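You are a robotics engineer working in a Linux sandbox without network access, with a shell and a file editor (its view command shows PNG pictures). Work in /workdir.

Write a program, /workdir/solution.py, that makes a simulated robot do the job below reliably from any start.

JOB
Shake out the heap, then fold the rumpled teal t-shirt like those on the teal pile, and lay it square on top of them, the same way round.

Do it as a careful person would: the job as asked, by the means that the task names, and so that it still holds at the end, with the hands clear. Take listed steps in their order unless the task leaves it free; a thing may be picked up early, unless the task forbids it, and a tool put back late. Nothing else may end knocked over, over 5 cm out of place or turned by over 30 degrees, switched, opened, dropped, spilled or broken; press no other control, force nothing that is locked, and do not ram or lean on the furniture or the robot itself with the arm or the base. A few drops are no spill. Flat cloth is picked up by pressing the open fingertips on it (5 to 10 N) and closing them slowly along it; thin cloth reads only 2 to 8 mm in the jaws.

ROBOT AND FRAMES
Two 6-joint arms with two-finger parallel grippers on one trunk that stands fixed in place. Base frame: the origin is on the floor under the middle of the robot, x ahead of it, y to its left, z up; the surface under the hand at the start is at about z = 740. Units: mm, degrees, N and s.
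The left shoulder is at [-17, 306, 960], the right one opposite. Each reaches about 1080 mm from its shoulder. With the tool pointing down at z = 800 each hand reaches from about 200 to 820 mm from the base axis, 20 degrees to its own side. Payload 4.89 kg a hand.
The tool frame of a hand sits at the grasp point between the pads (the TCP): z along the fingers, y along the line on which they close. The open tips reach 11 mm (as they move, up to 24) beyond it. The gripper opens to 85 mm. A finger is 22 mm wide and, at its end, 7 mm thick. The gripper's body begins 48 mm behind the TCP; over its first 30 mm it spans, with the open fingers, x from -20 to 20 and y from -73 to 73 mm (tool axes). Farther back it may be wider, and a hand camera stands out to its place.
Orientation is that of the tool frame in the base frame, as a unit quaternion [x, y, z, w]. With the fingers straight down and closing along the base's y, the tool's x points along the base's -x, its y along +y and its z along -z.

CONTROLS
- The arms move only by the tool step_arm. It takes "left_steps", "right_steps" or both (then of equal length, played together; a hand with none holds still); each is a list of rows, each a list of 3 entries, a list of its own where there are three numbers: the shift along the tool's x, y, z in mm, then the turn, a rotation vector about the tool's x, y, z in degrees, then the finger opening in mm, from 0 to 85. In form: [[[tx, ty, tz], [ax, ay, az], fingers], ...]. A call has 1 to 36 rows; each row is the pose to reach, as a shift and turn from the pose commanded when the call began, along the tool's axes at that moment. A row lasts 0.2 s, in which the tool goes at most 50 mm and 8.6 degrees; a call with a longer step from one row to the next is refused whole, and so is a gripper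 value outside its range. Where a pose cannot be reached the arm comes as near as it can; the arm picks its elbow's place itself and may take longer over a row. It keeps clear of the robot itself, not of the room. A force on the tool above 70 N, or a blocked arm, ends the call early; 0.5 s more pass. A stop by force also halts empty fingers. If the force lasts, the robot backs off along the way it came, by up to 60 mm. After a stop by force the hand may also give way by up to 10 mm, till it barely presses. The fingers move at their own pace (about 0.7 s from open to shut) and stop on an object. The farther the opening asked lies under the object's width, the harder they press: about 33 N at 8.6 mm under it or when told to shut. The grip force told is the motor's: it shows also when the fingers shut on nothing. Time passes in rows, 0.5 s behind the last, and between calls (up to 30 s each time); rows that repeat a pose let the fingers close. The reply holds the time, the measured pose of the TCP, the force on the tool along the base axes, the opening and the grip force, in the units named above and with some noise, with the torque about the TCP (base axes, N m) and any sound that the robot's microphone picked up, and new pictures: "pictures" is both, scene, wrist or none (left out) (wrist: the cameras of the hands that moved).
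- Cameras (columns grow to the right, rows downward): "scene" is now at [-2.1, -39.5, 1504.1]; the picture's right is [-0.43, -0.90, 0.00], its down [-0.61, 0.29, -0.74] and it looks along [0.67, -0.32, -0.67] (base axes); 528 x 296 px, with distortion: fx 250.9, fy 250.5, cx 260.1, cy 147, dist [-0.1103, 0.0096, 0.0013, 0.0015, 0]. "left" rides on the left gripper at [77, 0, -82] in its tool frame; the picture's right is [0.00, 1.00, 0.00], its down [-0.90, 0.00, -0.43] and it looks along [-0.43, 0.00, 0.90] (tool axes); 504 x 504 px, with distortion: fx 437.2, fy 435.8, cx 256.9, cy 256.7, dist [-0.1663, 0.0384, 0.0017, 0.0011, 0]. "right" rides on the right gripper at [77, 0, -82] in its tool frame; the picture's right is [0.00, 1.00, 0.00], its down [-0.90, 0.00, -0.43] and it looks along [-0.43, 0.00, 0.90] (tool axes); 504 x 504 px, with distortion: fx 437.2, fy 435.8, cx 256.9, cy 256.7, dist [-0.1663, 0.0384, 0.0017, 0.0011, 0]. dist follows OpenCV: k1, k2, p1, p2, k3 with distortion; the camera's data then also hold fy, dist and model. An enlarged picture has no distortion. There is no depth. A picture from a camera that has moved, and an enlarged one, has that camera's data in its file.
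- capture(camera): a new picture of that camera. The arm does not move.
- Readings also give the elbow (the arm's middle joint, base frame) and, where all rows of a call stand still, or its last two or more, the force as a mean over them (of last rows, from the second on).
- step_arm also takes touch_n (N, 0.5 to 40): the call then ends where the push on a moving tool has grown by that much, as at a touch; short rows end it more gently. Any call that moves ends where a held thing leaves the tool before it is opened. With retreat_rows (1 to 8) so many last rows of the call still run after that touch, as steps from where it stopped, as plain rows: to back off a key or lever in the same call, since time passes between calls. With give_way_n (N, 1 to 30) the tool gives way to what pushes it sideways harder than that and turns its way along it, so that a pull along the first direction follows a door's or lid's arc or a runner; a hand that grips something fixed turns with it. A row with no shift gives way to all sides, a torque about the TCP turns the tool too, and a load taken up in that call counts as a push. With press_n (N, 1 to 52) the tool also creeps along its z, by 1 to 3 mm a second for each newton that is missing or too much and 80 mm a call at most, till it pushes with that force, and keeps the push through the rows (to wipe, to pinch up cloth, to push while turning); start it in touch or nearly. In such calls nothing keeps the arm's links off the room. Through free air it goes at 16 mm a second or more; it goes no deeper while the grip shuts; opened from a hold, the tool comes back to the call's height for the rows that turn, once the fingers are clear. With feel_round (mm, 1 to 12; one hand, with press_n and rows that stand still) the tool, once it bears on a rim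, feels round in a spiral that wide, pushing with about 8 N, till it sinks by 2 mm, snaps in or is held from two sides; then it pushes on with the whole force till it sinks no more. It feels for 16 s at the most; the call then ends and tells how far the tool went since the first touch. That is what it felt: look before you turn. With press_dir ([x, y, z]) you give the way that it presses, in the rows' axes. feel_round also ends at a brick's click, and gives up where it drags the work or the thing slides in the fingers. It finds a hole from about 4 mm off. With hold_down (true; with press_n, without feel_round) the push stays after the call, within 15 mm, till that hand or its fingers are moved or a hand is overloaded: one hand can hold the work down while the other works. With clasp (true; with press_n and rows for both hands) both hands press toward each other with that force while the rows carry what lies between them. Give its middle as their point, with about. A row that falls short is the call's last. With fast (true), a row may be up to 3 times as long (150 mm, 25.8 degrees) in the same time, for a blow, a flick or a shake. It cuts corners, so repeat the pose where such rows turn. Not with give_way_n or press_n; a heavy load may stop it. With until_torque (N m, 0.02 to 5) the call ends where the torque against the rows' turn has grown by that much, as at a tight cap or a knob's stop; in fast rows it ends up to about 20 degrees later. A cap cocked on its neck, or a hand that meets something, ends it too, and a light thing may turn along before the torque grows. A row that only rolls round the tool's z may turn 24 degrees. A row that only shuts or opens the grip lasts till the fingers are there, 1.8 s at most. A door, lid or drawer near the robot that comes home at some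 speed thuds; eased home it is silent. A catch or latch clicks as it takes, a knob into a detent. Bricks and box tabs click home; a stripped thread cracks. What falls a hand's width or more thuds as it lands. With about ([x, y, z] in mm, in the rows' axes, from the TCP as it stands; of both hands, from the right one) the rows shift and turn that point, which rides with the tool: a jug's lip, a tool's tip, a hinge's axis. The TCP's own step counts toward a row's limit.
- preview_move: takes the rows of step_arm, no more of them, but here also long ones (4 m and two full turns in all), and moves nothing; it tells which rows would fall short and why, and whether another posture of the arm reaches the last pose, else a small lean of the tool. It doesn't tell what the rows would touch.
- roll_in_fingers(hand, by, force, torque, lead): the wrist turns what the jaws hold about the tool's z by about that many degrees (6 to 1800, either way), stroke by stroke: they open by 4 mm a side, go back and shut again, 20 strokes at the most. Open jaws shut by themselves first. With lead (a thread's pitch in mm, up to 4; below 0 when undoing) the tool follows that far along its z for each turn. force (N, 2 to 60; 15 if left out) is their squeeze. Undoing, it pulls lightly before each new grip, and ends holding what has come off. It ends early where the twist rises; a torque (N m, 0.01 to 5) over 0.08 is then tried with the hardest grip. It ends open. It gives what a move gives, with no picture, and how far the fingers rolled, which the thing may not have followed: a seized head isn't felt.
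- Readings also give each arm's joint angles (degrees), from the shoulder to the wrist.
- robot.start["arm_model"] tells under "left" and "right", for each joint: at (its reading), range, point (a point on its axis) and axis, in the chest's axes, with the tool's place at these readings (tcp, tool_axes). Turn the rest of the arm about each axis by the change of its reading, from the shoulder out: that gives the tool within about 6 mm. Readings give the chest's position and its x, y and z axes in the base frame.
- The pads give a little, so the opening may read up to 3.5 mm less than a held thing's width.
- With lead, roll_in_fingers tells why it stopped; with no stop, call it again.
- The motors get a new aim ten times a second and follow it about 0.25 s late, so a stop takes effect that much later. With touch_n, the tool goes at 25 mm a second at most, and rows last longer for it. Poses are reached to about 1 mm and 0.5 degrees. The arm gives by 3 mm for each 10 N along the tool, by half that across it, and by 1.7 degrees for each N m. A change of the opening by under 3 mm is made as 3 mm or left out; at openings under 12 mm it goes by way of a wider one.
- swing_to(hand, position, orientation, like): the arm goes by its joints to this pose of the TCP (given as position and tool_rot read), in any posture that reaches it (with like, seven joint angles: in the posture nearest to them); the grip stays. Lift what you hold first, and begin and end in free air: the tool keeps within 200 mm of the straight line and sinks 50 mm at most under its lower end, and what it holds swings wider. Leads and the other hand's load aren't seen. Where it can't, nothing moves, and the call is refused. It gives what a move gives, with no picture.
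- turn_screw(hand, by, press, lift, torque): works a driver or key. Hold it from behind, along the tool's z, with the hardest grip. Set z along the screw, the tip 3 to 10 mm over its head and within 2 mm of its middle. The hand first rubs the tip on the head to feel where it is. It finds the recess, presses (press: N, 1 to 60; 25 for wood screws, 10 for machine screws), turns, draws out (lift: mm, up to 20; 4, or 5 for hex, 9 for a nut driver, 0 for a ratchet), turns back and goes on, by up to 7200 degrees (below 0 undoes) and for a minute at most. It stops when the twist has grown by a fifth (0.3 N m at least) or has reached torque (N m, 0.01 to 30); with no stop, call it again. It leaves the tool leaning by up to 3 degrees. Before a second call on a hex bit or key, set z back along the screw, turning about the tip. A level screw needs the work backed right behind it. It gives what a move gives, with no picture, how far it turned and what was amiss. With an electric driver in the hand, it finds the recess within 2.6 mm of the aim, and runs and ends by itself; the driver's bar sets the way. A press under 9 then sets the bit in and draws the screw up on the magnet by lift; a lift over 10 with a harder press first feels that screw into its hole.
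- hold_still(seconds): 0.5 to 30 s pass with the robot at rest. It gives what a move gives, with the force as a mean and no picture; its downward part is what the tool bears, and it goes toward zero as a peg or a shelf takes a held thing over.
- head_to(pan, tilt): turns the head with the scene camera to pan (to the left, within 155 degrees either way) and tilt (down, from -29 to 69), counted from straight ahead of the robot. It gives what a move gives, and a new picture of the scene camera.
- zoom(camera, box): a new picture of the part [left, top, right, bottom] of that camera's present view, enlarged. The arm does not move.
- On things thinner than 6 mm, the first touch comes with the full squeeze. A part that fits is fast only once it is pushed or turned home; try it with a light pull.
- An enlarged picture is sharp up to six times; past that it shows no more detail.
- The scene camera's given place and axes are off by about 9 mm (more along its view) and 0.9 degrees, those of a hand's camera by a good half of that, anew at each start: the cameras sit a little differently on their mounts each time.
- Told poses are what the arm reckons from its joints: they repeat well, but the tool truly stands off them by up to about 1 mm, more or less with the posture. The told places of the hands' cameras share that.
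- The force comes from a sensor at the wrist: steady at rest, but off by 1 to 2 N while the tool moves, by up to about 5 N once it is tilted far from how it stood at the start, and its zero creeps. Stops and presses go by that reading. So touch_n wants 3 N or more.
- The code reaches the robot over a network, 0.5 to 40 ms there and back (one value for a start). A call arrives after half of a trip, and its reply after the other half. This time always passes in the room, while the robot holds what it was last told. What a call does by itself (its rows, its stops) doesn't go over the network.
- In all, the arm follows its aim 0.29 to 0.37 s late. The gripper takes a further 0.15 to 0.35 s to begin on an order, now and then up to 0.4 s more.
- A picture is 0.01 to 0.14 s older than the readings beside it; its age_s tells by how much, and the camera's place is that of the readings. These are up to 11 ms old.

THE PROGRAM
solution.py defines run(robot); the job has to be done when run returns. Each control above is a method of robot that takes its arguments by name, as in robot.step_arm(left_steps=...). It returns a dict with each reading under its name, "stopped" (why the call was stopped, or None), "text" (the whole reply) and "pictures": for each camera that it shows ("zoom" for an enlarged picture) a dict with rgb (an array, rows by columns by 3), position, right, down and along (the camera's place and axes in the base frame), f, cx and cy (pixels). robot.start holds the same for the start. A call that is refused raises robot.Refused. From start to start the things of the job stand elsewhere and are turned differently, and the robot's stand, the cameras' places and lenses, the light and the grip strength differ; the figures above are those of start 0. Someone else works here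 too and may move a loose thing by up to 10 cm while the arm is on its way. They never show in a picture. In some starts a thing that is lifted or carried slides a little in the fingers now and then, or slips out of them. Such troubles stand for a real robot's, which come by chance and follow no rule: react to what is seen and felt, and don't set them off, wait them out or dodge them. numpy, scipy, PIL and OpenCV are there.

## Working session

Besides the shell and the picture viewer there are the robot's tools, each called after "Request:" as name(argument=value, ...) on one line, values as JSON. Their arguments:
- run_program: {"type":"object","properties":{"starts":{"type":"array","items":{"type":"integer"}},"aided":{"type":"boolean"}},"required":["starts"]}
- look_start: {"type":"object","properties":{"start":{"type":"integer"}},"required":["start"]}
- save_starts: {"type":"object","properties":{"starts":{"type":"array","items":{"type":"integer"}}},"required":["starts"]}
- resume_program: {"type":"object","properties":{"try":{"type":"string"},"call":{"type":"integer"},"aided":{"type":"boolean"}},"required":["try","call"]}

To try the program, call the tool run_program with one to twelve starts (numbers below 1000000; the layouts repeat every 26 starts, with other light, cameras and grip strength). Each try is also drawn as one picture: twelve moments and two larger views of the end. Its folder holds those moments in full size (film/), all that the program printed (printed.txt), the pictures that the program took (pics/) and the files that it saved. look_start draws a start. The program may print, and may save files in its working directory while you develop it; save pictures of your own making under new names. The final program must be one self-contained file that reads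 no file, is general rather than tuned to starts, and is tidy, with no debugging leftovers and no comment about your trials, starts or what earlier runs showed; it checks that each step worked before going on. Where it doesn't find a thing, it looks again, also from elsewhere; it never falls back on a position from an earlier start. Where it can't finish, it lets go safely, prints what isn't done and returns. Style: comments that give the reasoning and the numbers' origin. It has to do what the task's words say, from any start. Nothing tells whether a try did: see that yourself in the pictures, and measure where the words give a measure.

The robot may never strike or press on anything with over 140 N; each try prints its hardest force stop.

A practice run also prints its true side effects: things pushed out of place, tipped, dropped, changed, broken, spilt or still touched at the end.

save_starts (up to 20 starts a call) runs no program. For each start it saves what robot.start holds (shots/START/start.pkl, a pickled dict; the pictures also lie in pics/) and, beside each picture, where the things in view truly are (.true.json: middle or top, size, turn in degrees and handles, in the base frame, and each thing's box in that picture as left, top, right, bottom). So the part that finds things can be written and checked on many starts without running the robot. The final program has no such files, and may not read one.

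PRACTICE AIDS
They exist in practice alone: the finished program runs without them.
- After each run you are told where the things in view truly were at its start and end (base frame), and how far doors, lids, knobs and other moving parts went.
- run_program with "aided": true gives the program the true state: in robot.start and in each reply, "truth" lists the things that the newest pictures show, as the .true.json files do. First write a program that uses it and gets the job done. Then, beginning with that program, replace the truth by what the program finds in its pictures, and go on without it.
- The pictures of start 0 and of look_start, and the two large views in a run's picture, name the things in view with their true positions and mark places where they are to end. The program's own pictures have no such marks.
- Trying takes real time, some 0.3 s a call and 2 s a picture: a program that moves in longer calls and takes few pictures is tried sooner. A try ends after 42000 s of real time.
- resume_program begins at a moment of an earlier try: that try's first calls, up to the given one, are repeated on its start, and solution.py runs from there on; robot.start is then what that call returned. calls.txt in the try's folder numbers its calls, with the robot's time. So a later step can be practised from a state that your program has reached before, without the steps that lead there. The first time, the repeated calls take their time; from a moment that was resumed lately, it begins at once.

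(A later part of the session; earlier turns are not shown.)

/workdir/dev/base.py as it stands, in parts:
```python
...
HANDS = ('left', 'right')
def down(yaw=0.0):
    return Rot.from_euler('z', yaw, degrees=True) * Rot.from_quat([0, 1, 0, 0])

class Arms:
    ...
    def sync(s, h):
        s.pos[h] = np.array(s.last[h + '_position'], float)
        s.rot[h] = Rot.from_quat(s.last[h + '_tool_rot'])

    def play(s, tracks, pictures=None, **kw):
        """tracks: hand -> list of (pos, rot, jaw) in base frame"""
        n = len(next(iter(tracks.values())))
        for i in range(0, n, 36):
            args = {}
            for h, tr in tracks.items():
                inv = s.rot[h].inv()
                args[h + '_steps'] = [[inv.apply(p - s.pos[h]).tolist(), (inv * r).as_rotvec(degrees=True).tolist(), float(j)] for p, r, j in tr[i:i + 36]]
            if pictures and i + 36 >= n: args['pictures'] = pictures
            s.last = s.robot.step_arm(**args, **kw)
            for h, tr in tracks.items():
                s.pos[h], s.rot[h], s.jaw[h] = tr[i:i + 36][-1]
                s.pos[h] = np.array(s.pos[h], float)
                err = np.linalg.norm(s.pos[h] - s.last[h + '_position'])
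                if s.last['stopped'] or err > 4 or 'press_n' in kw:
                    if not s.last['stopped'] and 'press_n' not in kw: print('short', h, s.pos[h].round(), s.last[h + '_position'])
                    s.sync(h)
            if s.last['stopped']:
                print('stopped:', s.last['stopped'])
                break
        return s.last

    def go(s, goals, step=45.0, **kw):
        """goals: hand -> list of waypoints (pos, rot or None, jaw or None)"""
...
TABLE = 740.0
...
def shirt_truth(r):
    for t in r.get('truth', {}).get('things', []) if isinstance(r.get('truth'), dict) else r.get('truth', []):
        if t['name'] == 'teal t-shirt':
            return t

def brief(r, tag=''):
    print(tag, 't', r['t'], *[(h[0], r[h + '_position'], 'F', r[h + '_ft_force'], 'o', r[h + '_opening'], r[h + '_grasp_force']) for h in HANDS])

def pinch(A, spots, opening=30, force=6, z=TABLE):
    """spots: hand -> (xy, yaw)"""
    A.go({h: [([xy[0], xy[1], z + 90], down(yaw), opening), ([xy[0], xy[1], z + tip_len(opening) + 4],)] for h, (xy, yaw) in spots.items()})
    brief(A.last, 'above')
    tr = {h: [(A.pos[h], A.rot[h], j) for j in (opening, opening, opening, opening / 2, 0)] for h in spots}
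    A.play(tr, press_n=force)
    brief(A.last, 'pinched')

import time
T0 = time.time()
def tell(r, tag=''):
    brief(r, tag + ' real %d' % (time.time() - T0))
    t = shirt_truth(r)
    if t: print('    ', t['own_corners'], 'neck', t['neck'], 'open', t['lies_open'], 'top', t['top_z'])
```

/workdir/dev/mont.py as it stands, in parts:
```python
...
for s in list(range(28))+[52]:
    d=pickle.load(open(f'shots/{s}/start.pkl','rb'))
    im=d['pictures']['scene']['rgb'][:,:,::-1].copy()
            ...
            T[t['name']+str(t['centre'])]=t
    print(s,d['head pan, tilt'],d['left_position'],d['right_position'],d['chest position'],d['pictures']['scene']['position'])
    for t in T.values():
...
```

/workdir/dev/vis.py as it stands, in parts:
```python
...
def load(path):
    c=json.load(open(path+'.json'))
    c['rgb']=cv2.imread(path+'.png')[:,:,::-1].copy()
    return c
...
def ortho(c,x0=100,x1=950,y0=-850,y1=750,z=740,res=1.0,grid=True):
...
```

```bash
cd /workdir; ls runs; cat runs/006*/printed.txt
```

```text
002_start1
004_start0
005_start0
006_start0
006_start5
above t 6.3 ('l', [450.1, 250.2, 950.1], 'F', [0.3, -1.1, 0.7], 'o', 85.1, 0.2) ('r', [706.6, -298.8, 768.0], 'F', [0.4, 0.6, 3.9], 'o', 30.4, 0.3)
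pinched t 13.4 ('l', [450.0, 250.2, 950.2], 'F', [-0.1, -1.2, 0.6], 'o', 85.1, 0.0) ('r', [707.6, -298.7, 768.1], 'F', [1.0, -0.1, 6.6], 'o', 5.3, 6.2)
 real 311 t 13.4 ('l', [450.0, 250.2, 950.2], 'F', [-0.1, -1.2, 0.6], 'o', 85.1, 0.0) ('r', [707.6, -298.7, 768.1], 'F', [1.0, -0.1, 6.6], 'o', 5.3, 6.2)
     [[673.0, -376.0, 741.0], [746.0, -378.0, 741.0], [790.0, -486.0, 741.0], [702.0, -304.0, 741.0]] neck [833.0, -414.0, 745.0] open 0.2 top 849.0
dragged real 454 t 19.8 ('l', [450.1, 250.0, 950.2], 'F', [-0.2, -0.3, 0.6], 'o', 85.1, 0.0) ('r', [600.6, -400.4, 948.2], 'F', [0.7, 0.6, -0.4], 'o', 39.5, 0.0)
     [[646.0, -317.0, 742.0], [698.0, -269.0, 743.0], [783.0, -316.0, 742.0], [664.0, -82.0, 742.0]] neck [781.0, -220.0, 746.0] open 0.28 top 825.0
above t 23.3 ('l', [664.3, -82.2, 768.5], 'F', [-0.9, -0.3, 4.2], 'o', 30.0, 0.0) ('r', [782.4, -316.1, 765.4], 'F', [-0.6, 0.6, 4.8], 'o', 30.0, 0.0)
pinched t 30.6 ('l', [664.5, -82.2, 769.2], 'F', [0.3, -0.3, 6.0], 'o', 6.5, 3.7) ('r', [782.2, -315.8, 765.8], 'F', [1.0, -0.6, 6.2], 'o', 3.0, 32.7)
 real 817 t 30.6 ('l', [664.5, -82.2, 769.2], 'F', [0.3, -0.3, 6.0], 'o', 6.5, 3.7) ('r', [782.2, -315.8, 765.8], 'F', [1.0, -0.6, 6.2], 'o', 3.0, 32.7)
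     [[646.0, -317.0, 742.0], [699.0, -269.0, 743.0], [782.0, -313.0, 747.0], [661.0, -81.0, 741.0]] neck [781.0, -220.0, 745.0] open 0.27 top 826.0
up real 948 t 34.7 ('l', [558.4, 368.9, 1228.4], 'F', [0.0, -0.4, 0.0], 'o', 3.0, 32.4) ('r', [562.0, -31.8, 1229.5], 'F', [0.5, 0.6, -0.8], 'o', 3.0, 33.1)
     [[543.0, 372.0, 935.0], [528.0, 87.0, 896.0], [561.0, -29.0, 1211.0], [538.0, 376.0, 1166.0]] neck [555.0, 192.0, 1088.0] open 0.17 top 1214.0
 real 977 t 35.9 ('l', [558.7, 368.6, 1228.5], 'F', [-0.3, -0.6, -0.4], 'o', 3.0, 33.3) ('r', [561.9, -31.7, 1229.6], 'F', [0.2, 0.6, -0.8], 'o', 3.0, 33.2)
     [[545.0, 381.0, 936.0], [534.0, 87.0, 895.0], [561.0, -29.0, 1211.0], [540.0, 376.0, 1165.0]] neck [560.0, 192.0, 1088.0] open 0.16 top 1214.0
above t 6.0 ('l', [450.0, 249.7, 949.4], 'F', [0.2, -0.3, 0.3], 'o', 85.2, 0.1) ('r', [634.5, -296.7, 767.9], 'F', [-0.6, 0.7, 6.7], 'o', 30.5, 0.2)
pinched t 13.2 ('l', [450.1, 249.7, 949.4], 'F', [-0.1, -0.4, 0.6], 'o', 85.2, 0.0) ('r', [634.6, -297.0, 768.8], 'F', [1.7, 0.3, 6.3], 'o', 5.3, 6.2)
 real 316 t 13.2 ('l', [450.1, 249.7, 949.4], 'F', [-0.1, -0.4, 0.6], 'o', 85.2, 0.0) ('r', [634.6, -297.0, 768.8], 'F', [1.7, 0.3, 6.3], 'o', 5.3, 6.2)
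     [[634.0, -382.0, 741.0], [701.0, -353.0, 741.0], [785.0, -434.0, 741.0], [628.0, -300.0, 741.0]] neck [795.0, -350.0, 745.0] open 0.2 top 848.0
dragged real 460 t 19.5 ('l', [450.0, 249.7, 949.5], 'F', [0.7, -0.3, 0.4], 'o', 85.2, 0.1) ('r', [599.7, -401.3, 947.2], 'F', [0.3, 0.5, -0.8], 'o', 40.3, 0.1)
     [[611.0, -301.0, 742.0], [672.0, -260.0, 742.0], [756.0, -315.0, 741.0], [662.0, -74.0, 741.0]] neck [771.0, -221.0, 745.0] open 0.28 top 823.0
above t 22.9 ('l', [661.7, -74.8, 769.1], 'F', [-0.6, 0.0, 6.9], 'o', 30.0, 0.0) ('r', [755.4, -314.8, 765.3], 'F', [-1.0, -0.6, 8.6], 'o', 30.5, 0.6)
pinched t 28.3 ('l', [661.8, -74.8, 769.9], 'F', [1.4, -1.2, 5.7], 'o', 4.1, 25.9) ('r', [755.9, -314.4, 765.8], 'F', [0.3, 0.4, 5.7], 'o', 3.1, 25.8)
 real 766 t 28.3 ('l', [661.8, -74.8, 769.9], 'F', [1.4, -1.2, 5.7], 'o', 4.1, 25.9) ('r', [755.9, -314.4, 765.8], 'F', [0.3, 0.4, 5.7], 'o', 3.1, 25.8)
     [[611.0, -301.0, 742.0], [672.0, -260.0, 742.0], [756.0, -310.0, 748.0], [655.0, -74.0, 741.0]] neck [772.0, -215.0, 745.0] open 0.27 top 824.0
short right [ 560.  -30. 1230.] [560.4, -26.7, 1225.3]
up real 881 t 32.3 ('l', [561.8, 369.0, 1228.9], 'F', [0.0, -0.8, -0.2], 'o', 4.1, 25.4) ('r', [560.4, -26.7, 1225.3], 'F', [0.4, 0.3, -0.6], 'o', 3.1, 25.9)
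     [[533.0, 340.0, 958.0], [553.0, 139.0, 957.0], [560.0, -23.0, 1208.0], [558.0, 369.0, 1196.0]] neck [566.0, 194.0, 1082.0] open 0.18 top 1219.0
 real 919 t 33.4 ('l', [562.7, 369.2, 1228.8], 'F', [0.0, -0.9, 0.3], 'o', 4.1, 25.6) ('r', [560.5, -26.8, 1225.3], 'F', [0.2, 0.1, -1.0], 'o', 3.1, 25.7)
     [[536.0, 388.0, 957.0], [537.0, 100.0, 894.0], [560.0, -23.0, 1207.0], [559.0, 369.0, 1196.0]] neck [570.0, 193.0, 1083.0] open 0.17 top 1219.0
```

```bash
cd /workdir; ls runs/006_start0/pics | grep png; cat > dev/sheet.py <<'E'
import sys,cv2,numpy as np
# sheet.py out cols height files...
out,cols,h=sys.argv[1],int(sys.argv[2]),int(sys.argv[3])
ims=[]
for f in sys.argv[4:]:
    im=cv2.imread(f); im=cv2.resize(im,(int(im.shape[1]*h/im.shape[0]),h),interpolation=cv2.INTER_CUBIC if h>im.shape[0] else cv2.INTER_AREA)
    cv2.putText(im,'/'.join(f.split('/')[1::2])[:-4] if f.startswith('runs') else f,(3,14),0,0.45,(0,255,255),1); ims.append(im)
rows=[np.hstack(ims[i:i+cols]) for i in range(0,len(ims),cols)]
w=max(r.shape[1] for r in rows)
cv2.imwrite(out,np.vstack([np.pad(r,((0,0),(0,w-r.shape[1]),(0,0))) for r in rows]))
E
python3 dev/sheet.py view/a.png 2 400 runs/006_start0/pics/*zoom.png runs/006_start5/pics/*zoom.png $(ls runs/006_start0/pics/*right.png | tail -2)  $(ls runs/006_start0/pics/*left.png | tail -1) $(ls runs/006_start0/pics/*scene.png | tail -1)
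```

```text
000_left.png
000_right.png
000_scene.png
001_scene.png
002_left.png
002_right.png
002_scene.png
006_right.png
006_scene.png
007_zoom.png
011_left.png
011_right.png
011_scene.png
012_scene.png
013_zoom.png
```

View /workdir/view/a.png

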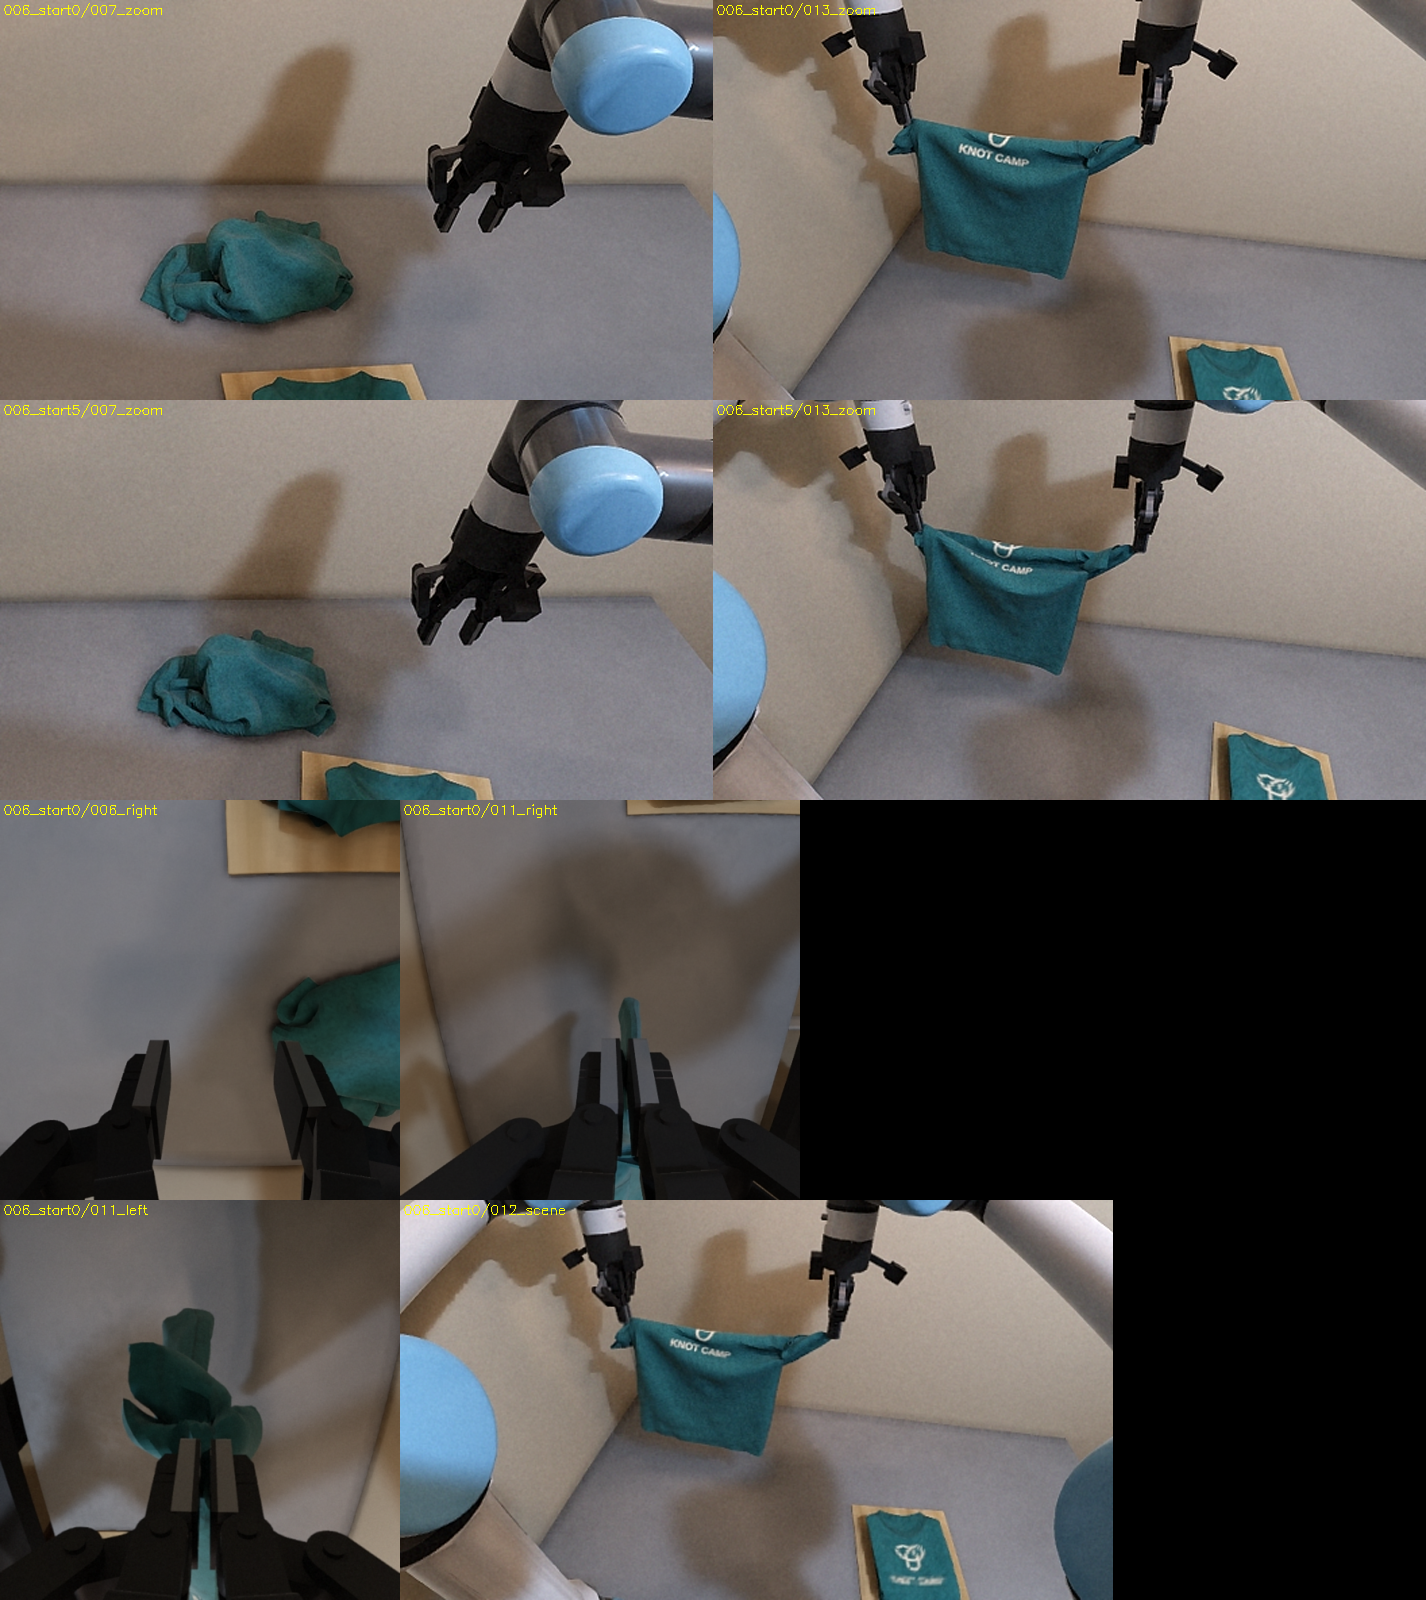

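```bash
cd /workdir; python3 - <<'E'
import sys; sys.path.insert(0,'dev')
from vis import *
ims=[]
for f,oc,c in (('runs/004_start0/pics/002_right',[[673.0, -377.0], [746.0, -378.0], [789.0, -486.0], [707.0, -299.0],[833,-415]],(752,-382)),('runs/006_start0/pics/002_right',[[673.0, -377.0], [746.0, -378.0], [789.0, -486.0], [707.0, -299.0],[833,-415]],(752,-382))):
    x0,x1,y0,y1=c[0]-140,c[0]+140,c[1]-150,c[1]+150
    im=ortho(load(f),x0,x1,y0,y1,z=742,res=0.4)
    im=cv2.convertScaleAbs(im,alpha=1.7)
    for p in oc: cv2.circle(im,(int((y1-p[1])/.4),int((x1-p[0])/.4)),4,(255,0,255),-1)
    ims.append(im)
cv2.imwrite('view/a.png',np.hstack(ims))
E
```

```text
(no output)
```

View /workdir/view/a.png

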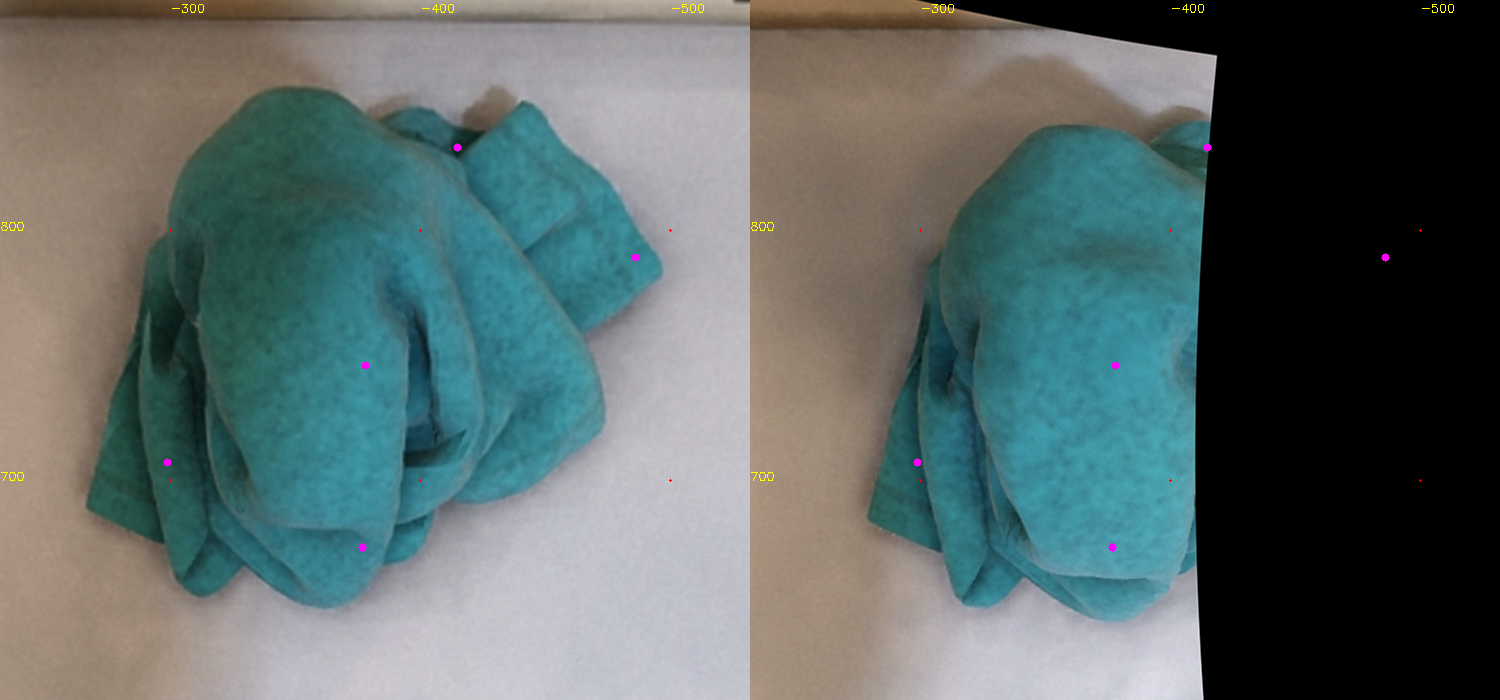

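```bash
cd /workdir; python3 - <<'E'
import pickle
for s in range(26):
    d=pickle.load(open(f'shots/{s}/start.pkl','rb')); print(s,d['head pan, tilt'],end='; ')
s=open('dev/base.py').read()
i=s.index('def pinch(A'); j=s.index('import time')
s=s[:i]+s[j:]+'''
BASE = {'left': np.array([60., 420, 960]), 'right': np.array([60., -420, 960])}
SIDE = {'left': 1, 'right': -1}
def unit(a): return np.array([np.cos(np.radians(a)), np.sin(np.radians(a))])
def angle(v): return float(np.degrees(np.arctan2(v[1], v[0])))
def wrap(a): return (a + 180) % 360 - 180
def lean(yaw, tilt): return down(yaw) * Rot.from_euler('y', -tilt, degrees=True)
def stretch_of(h, p, R):
    z = R.apply([0, 0, 1]); d = np.asarray(p) - 242 * z - BASE[h]
    phi = np.arctan2(d[1], d[0]) + SIDE[h] * np.arcsin(min(1, 134 / np.hypot(*d[:2])))
    n = np.array([-np.sin(phi), np.cos(phi), 0]); a = np.cross(z, n); a /= np.linalg.norm(a)
    w = d - 100 * a
    return np.linalg.norm(w - n * (w @ n))
def tip_pose(h, xy, yaw, z=0.0, tilt=None):
    """pose whose lowest fingertip edge is z above the table at xy"""
    for t in (range(0, 41, 4) if tilt is None else [tilt]):
        R = lean(yaw, t); tr = np.radians(t)
        p = np.array([*(np.asarray(xy) - unit(yaw) * (24 * np.sin(tr) - 5 * min(1, t / 10))), TABLE + z + 24 * np.cos(tr) + 11 * np.sin(tr)])
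        if stretch_of(h, p + [0, 0, 40], R) < 800: break
    return p, R

def pinch(A, spots, opening=30, sink=0.5, press=False):
    """spots: hand -> (xy, yaw)"""
    P = {h: tip_pose(h, xy, yaw, 1.5) for h, (xy, yaw) in spots.items()}
    up = np.array([0, 0, 1.])
    A.go({h: [(p + 50 * up, R, opening), (p + 10 * up,), (p + 3 * up,), (p - sink * up,)] for h, (p, R) in P.items()}, step=48, pictures='wrist')
    brief(A.last, 'above')
    if press:
        A.play({h: [(A.pos[h], A.rot[h], 0)] for h in spots}, press_n=6)
    else:
        A.play({h: [(A.pos[h], A.rot[h], 0)] for h in spots})
    brief(A.last, 'pinched')
def start_no(robot):
    return STARTS.get(tuple(robot.start['head pan, tilt']))
STARTS = '''+repr({tuple(pickle.load(open(f'shots/{s}/start.pkl','rb'))['head pan, tilt']):s for s in range(28)})+'\n'
open('dev/base.py','w').write(s)
E
cat > dev/e4.py <<'E'
def snap(robot, box=(130, 60, 400, 250)):
    r=robot.capture(camera='scene'); robot.zoom(camera='scene',box=list(box)); return r
def run(robot):
    A = Arms(robot)
    k=start_no(robot)
    V={0:dict(o=30,ins=16,press=False,hy=90,fast=0), 5:dict(o=30,ins=16,press=True,hy=135,fast=0), 4:dict(o=22,ins=12,press=False,hy=135,fast=1),
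       7:dict(o=40,ins=16,press=False,hy=45,fast=1), 12:dict(o=30,ins=10,press=False,hy=0,fast=0), 21:dict(o=22,ins=16,press=False,hy=90,fast=2)}[k]
    print(k,V)
    T=shirt_truth(robot.start); c=np.array(T['centre'][:2]); th=angle(np.array(T['neck'][:2])-c)+22.2
    Rz=Rot.from_euler('z',th,degrees=True).as_matrix()[:2,:2]
    tl=c+Rz@[-60,106]; tr=c+Rz@[34,-123]; yl=-62+th; yr=95+th
    pl=tl+V['ins']*unit(yl); pr=tr+V['ins']*unit(yr)
    robot.head_to(pan=0,tilt=50)
    r=A.go({'left': ([450, 100, 950], down(-45),V['o']), 'right': ([c[0]-60, c[1], 1060], down(0),85)},pictures='both')
    r=A.go({'left': ([pl[0]-90, pl[1]+110, 900], lean(yl,15)), 'right': ([pr[0]-20, pr[1]-30, 900], down(yr),V['o'])},pictures='both'); tell(r,'near')
    pinch(A,{'left':(pl,yl),'right':(pr,yr)},V['o'],press=V['press'])
    tell(A.last)
    pl=A.pos['left']; pr=A.pos['right']
    r=A.go({'left': [(pl+[-40,70,90],),([560, 380, 1200],down(-90))],'right': [(pr+[-20,40,110],),([560, -40, 1200],down(90))]},step=48,pictures='scene'); tell(r,'up')
    if min(r['left_opening'],r['right_opening'])<1: return
    snap(robot,(120,0,400,150))
    r=A.go({'left':([560,430,1200],),'right':([560,-120,1200],)},step=10,touch_n=3,pictures='scene'); tell(r,'taut')
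    snap(robot,(120,0,400,150))
    L=A.pos['left']+[0,-4,0]; R=A.pos['right']+[0,4,0]
    sh=[(0,0,0),(-60,0,40),(50,0,-40),(-60,0,40),(50,0,-40),(0,0,0),(0,0,0)]
    r=A.play({'left':[(L+d,A.rot['left'],0) for d in sh],'right':[(R+d,A.rot['right'],0) for d in sh]},fast=True,pictures='scene'); tell(r,'shaken')
    snap(robot,(120,0,400,150))
    yL,yR=L[1]-20,R[1]-20
    path=[(380,1160),(400,1080),(700,800),(740,772)]
    r=A.go({'left':[([x,yL,z],) for x,z in path]+[(None,None,30)],'right':[([x,yR,z],) for x,z in path]+[(None,None,30)]},step=48); tell(r,'laid')
    r=A.go({'left':[([740,yL,830],),([480,400,980],down(-V['hy']))],'right':[([740,yR,830],),([480,-170,980],down(V['hy']))]},step=48,pictures='both'); tell(r,'clear')
    snap(robot,(130,60,330,230))
    oc=np.array(shirt_truth(r)['own_corners'])[:2,:2]
    if oc[0,1]<oc[1,1]: oc=oc[::-1]
    w=np.linalg.norm(oc[0]-oc[1]); print('hem width',w)
    if w<200: return
    pinch(A,{'left':(oc[0],-V['hy']),'right':(oc[1],V['hy'])},V['o'],press=V['press'])
    tell(A.last)
    w=max(w,A.pos['left'][1]-A.pos['right'][1])
    yL,yR=160+w/2,160-w/2
    path=[(400,1230)]
    r=A.go({'left':[([x,yL,z],) for x,z in path],'right':[([x,yR,z],) for x,z in path]},step=48,pictures='both'); tell(r,'hem up')
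    snap(robot,(100,40,400,290))
    if V['fast']==0:
        path=[(290,1230),(300,1180),(690,810),(770,775),(780,768)]
        r=A.go({'left':[([x,yL,z],) for x,z in path],'right':[([x,yR,z],) for x,z in path]},step=48)
    elif V['fast']==1:
        path=[(470,1230),(520,1230),(420,1230),(310,1190),(300,1080),(380,960),(490,880),(590,830),(680,795),(740,780),(775,770),(780,768)]
        r=A.play({'left':[(np.array([x,yL,z]),A.rot['left'],0) for x,z in path],'right':[(np.array([x,yR,z]),A.rot['right'],0) for x,z in path]},fast=True)
    else:
        path=[(290,1230),(290,1100),(450,900),(600,810),(770,775),(780,768)]
        r=A.go({'left':[([x,yL,z],) for x,z in path],'right':[([x,yR,z],) for x,z in path]},step=48)
    tell(r,'laid2')
    r=A.go({'left':[(None,None,30),([780,yL,830],),([600,420,1000],)],'right':[(None,None,30),([780,yR,830],),([600,-170,1000],)]},step=48,pictures='both'); tell(r,'clear')
    snap(robot,(110,60,310,240))
E
cat dev/base.py dev/e4.py > solution.py; python3 -c "
from solution import *
for xy in ((718,-333),(693,-275),(616,-356),(640,-270)):
    p,R=tip_pose('left',xy,-55); print(p,R.apply([0,0,1]),stretch_of('left',p,R))
print(stretch_of('left',[687.6, -198.9, 996.0],down(-60)),stretch_of('left',[658.5, -223.5, 999.5],down(-60)),stretch_of('right',[560.4, -26.7, 1225.3],down(-60)),stretch_of('left',[695.1, -238.4, 799.8],down(0)))
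"
```

```text
0 [-25.3, 42.4]; 1 [-19.9, 46.5]; 2 [-33.0, 44.7]; 3 [-30.6, 43.5]; 4 [-31.3, 42.5]; 5 [-31.2, 46.5]; 6 [-21.0, 42.5]; 7 [-33.2, 42.6]; 8 [-24.2, 41.9]; 9 [-24.8, 42.2]; 10 [-22.0, 41.6]; 11 [-25.8, 42.4]; 12 [-27.3, 42.2]; 13 [-25.2, 42.8]; 14 [-28.6, 43.5]; 15 [-28.4, 41.5]; 16 [-32.0, 42.2]; 17 [-28.6, 43.3]; 18 [-20.9, 42.1]; 19 [-32.2, 42.8]; 20 [-32.9, 43.4]; 21 [-24.7, 43.7]; 22 [-31.1, 44.8]; 23 [-29.9, 42.4]; 24 [-27.0, 43.4]; 25 [-30.1, 42.4]; [ 715.26881288 -329.09946056  766.39919406] [ 0.23329455 -0.33317915 -0.91354546] 795.5908799999389
[ 693.00580426 -275.00828934  765.76257102] [ 0.11925325 -0.17031129 -0.9781476 ] 782.3864847753449
[ 616.00580426 -356.00828934  765.76257102] [ 0.11925325 -0.17031129 -0.9781476 ] 796.7757859458598
[ 640. -270.  764.] [ 0.  0. -1.] 792.7077675631274
819.7621657312662 818.459177239872 728.0404859143399 809.0692842884235
```

```bash
cd /workdir; python3 - <<'E'
s=open('dev/base.py').read()
s=s.replace("""if s.last['stopped'] or err > 4 or 'press_n' in kw:
                    if not s.last['stopped'] and 'press_n' not in kw: print('short', h, s.pos[h].round(), s.last[h + '_position'])
                    s.sync(h)""","""if err > 4: print('off', h, s.pos[h].round(), s.last[h + '_position'])
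                if s.last['stopped'] or err > 15 or 'press_n' in kw:
                    s.sync(h)""")
s=s.replace("""            if s.last['stopped']:
                print('stopped:', s.last['stopped'])""","""            extra = [l for l in s.last['text'].split('\\n') if not l.startswith(('t:', 'left_', 'right_', 'chest', 'head', 'left joints', 'right joints', 'stops so far', 'truth', 'pictures'))]
            if extra: print('   NOTE', extra)
            if s.last['stopped']:""")
s=s.replace("""*[(h[0], r[h + '_position'], 'F', r[h + '_ft_force'], 'o', r[h + '_opening'], r[h + '_grasp_force']) for h in HANDS])""","""*['%s %s F%s o%.1f g%.0f' % (h[0].upper(), r[h + '_position'], r[h + '_ft_force'], r[h + '_opening'], r[h + '_grasp_force']) for h in HANDS])""")
s=s.replace("""print('    ', t['own_corners'], 'neck', t['neck'],""","""print('    ', np.array(t['own_corners'],int).tolist(), 'neck', t['neck'],""")
s+='''
def quiet():
    for _ in range(40): print(' ' * 100)
'''
open('dev/base.py','w').write(s)
s=open('dev/e4.py').read()
s=s.replace("def run(robot):","def run(robot):\n    main(robot); quiet()\ndef main(robot):")
open('dev/e4.py','w').write(s)
E
cat dev/base.py dev/e4.py > solution.py; python3 -c "import solution"
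```

```text
(no output)
```

Request:
run_program(starts=[0,5,4,7,12,21], aided=true)

```text
start 0: the program ran to its end; ended at 50 s after 27 calls; force stops 0; side effects: none; picture: runs/007_start0/film.png
truly, at the start (base frame, mm): teal t-shirt middle [752.0, -382.0, 772.0], its own corners (two of the hem, then the upper outer ends) [[673.0, -377.0, 741.0], [746.0, -378.0, 741.0], [789.0, -486.0, 741.0], [707.0, -299.0, 741.0]], the middle of its top edge [833.0, -415.0, 745.0], 20% lying open; folded teal t-shirt middle [401.0, -273.0, 777.0], turned -85.0 degrees; folded teal t-shirt middle [403.0, -279.0, 756.0], turned -88.0 degrees; shirt board middle [401.0, -278.0, 743.0], turned -87.0 degrees
truly, at the end (base frame, mm): teal t-shirt middle [561.0, 158.0, 745.0], its own corners (two of the hem, then the upper outer ends) [[780.0, 315.0, 750.0], [779.0, 0.0, 747.0], [471.0, -62.0, 747.0], [470.0, 368.0, 747.0]], the middle of its top edge [362.0, 155.0, 742.0], 95% lying open; folded teal t-shirt middle [401.0, -273.0, 777.0], turned -85.0 degrees; folded teal t-shirt middle [403.0, -279.0, 756.0], turned -88.0 degrees; shirt board middle [401.0, -278.0, 743.0], turned -87.0 degrees

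start 5: the program ran to its end; ended at 47 s after 27 calls; force stops 0; side effects: none; picture: runs/007_start5/film.png
truly, at the start (base frame, mm): teal t-shirt middle [709.0, -354.0, 772.0], its own corners (two of the hem, then the upper outer ends) [[635.0, -382.0, 741.0], [702.0, -353.0, 741.0], [785.0, -434.0, 741.0], [634.0, -297.0, 741.0]], the middle of its top edge [796.0, -352.0, 745.0], 20% lying open; folded teal t-shirt middle [417.0, -354.0, 777.0], turned -100.0 degrees; folded teal t-shirt middle [414.0, -366.0, 756.0], turned -103.0 degrees; shirt board middle [415.0, -358.0, 743.0], turned -101.0 degrees
truly, at the end (base frame, mm): teal t-shirt middle [659.0, 127.0, 745.0], its own corners (two of the hem, then the upper outer ends) [[470.0, 296.0, 742.0], [462.0, -31.0, 745.0], [723.0, -110.0, 748.0], [740.0, 358.0, 749.0]], the middle of its top edge [654.0, 127.0, 742.0], 72% lying open; folded teal t-shirt middle [417.0, -354.0, 777.0], turned -100.0 degrees; folded teal t-shirt middle [414.0, -366.0, 756.0], turned -103.0 degrees; shirt board middle [415.0, -358.0, 743.0], turned -101.0 degrees

start 4: the program ran to its end; ended at 42 s after 27 calls; force stops 0; side effects: none; picture: runs/007_start4/film.png
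truly, at the start (base frame, mm): teal t-shirt middle [746.0, -452.0, 772.0], its own corners (two of the hem, then the upper outer ends) [[672.0, -424.0, 741.0], [742.0, -446.0, 741.0], [752.0, -562.0, 741.0], [727.0, -359.0, 741.0]], the middle of its top edge [814.0, -506.0, 745.0], 21% lying open; folded teal t-shirt middle [397.0, -330.0, 777.0], turned -90.0 degrees; folded teal t-shirt middle [396.0, -340.0, 756.0], turned -93.0 degrees; shirt board middle [396.0, -335.0, 743.0], turned -92.0 degrees
truly, at the end (base frame, mm): teal t-shirt middle [612.0, 6.0, 760.0], its own corners (two of the hem, then the upper outer ends) [[516.0, -136.0, 752.0], [779.0, 3.0, 753.0], [554.0, -32.0, 741.0], [609.0, 84.0, 749.0]], the middle of its top edge [705.0, 20.0, 744.0], 29% lying open; folded teal t-shirt middle [397.0, -330.0, 777.0], turned -90.0 degrees; folded teal t-shirt middle [396.0, -340.0, 756.0], turned -93.0 degrees; shirt board middle [396.0, -335.0, 743.0], turned -92.0 degrees

start 7: the program ran to its end; ended at 48 s after 27 calls; force stops 0; side effects: none; picture: runs/007_start7/film.png
truly, at the start (base frame, mm): teal t-shirt middle [651.0, -469.0, 772.0], its own corners (two of the hem, then the upper outer ends) [[572.0, -476.0, 741.0], [644.0, -465.0, 741.0], [703.0, -565.0, 741.0], [593.0, -394.0, 741.0]], the middle of its top edge [735.0, -488.0, 745.0], 21% lying open; folded teal t-shirt middle [372.0, -327.0, 777.0], turned -96.0 degrees; folded teal t-shirt middle [370.0, -341.0, 756.0], turned -99.0 degrees; shirt board middle [370.0, -332.0, 743.0], turned -97.0 degrees
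truly, at the end (base frame, mm): teal t-shirt middle [613.0, 162.0, 748.0], its own corners (two of the hem, then the upper outer ends) [[778.0, 323.0, 751.0], [789.0, 13.0, 758.0], [470.0, 2.0, 750.0], [519.0, 354.0, 741.0]], the middle of its top edge [624.0, 149.0, 742.0], 66% lying open; folded teal t-shirt middle [372.0, -327.0, 777.0], turned -96.0 degrees; folded teal t-shirt middle [370.0, -341.0, 756.0], turned -99.0 degrees; shirt board middle [370.0, -332.0, 743.0], turned -97.0 degrees

start 12: the program ran to its end; ended at 51 s after 27 calls; force stops 0; side effects: none; picture: runs/007_start12/film.png
truly, at the start (base frame, mm): teal t-shirt middle [734.0, -442.0, 772.0], its own corners (two of the hem, then the upper outer ends) [[658.0, -466.0, 741.0], [726.0, -441.0, 741.0], [805.0, -526.0, 741.0], [662.0, -381.0, 741.0]], the middle of its top edge [821.0, -445.0, 745.0], 21% lying open; folded teal t-shirt middle [405.0, -360.0, 777.0], turned -112.0 degrees; folded teal t-shirt middle [399.0, -364.0, 756.0], turned -114.0 degrees; shirt board middle [402.0, -365.0, 743.0], turned -113.0 degrees
truly, at the end (base frame, mm): teal t-shirt middle [664.0, 120.0, 746.0], its own corners (two of the hem, then the upper outer ends) [[476.0, 292.0, 742.0], [467.0, -36.0, 747.0], [735.0, -112.0, 751.0], [775.0, 341.0, 748.0]], the middle of its top edge [663.0, 119.0, 742.0], 72% lying open; folded teal t-shirt middle [405.0, -360.0, 777.0], turned -112.0 degrees; folded teal t-shirt middle [399.0, -364.0, 756.0], turned -114.0 degrees; shirt board middle [402.0, -365.0, 743.0], turned -113.0 degrees

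start 21: the program ran to its end; ended at 51 s after 27 calls; force stops 0; side effects: none; picture: runs/007_start21/film.png
truly, at the start (base frame, mm): teal t-shirt middle [694.0, -348.0, 772.0], its own corners (two of the hem, then the upper outer ends) [[617.0, -328.0, 741.0], [688.0, -343.0, 741.0], [710.0, -457.0, 741.0], [665.0, -258.0, 741.0]], the middle of its top edge [767.0, -396.0, 745.0], 20% lying open; folded teal t-shirt middle [411.0, -257.0, 777.0], turned -73.0 degrees; folded teal t-shirt middle [413.0, -261.0, 756.0], turned -75.0 degrees; shirt board middle [411.0, -262.0, 743.0], turned -74.0 degrees
truly, at the end (base frame, mm): teal t-shirt middle [560.0, 150.0, 744.0], its own corners (two of the hem, then the upper outer ends) [[776.0, 317.0, 754.0], [783.0, 1.0, 747.0], [454.0, -75.0, 747.0], [430.0, 308.0, 755.0]], the middle of its top edge [365.0, 147.0, 742.0], 93% lying open; folded teal t-shirt middle [411.0, -257.0, 777.0], turned -73.0 degrees; folded teal t-shirt middle [413.0, -261.0, 756.0], turned -75.0 degrees; shirt board middle [411.0, -262.0, 743.0], turned -74.0 degrees
```

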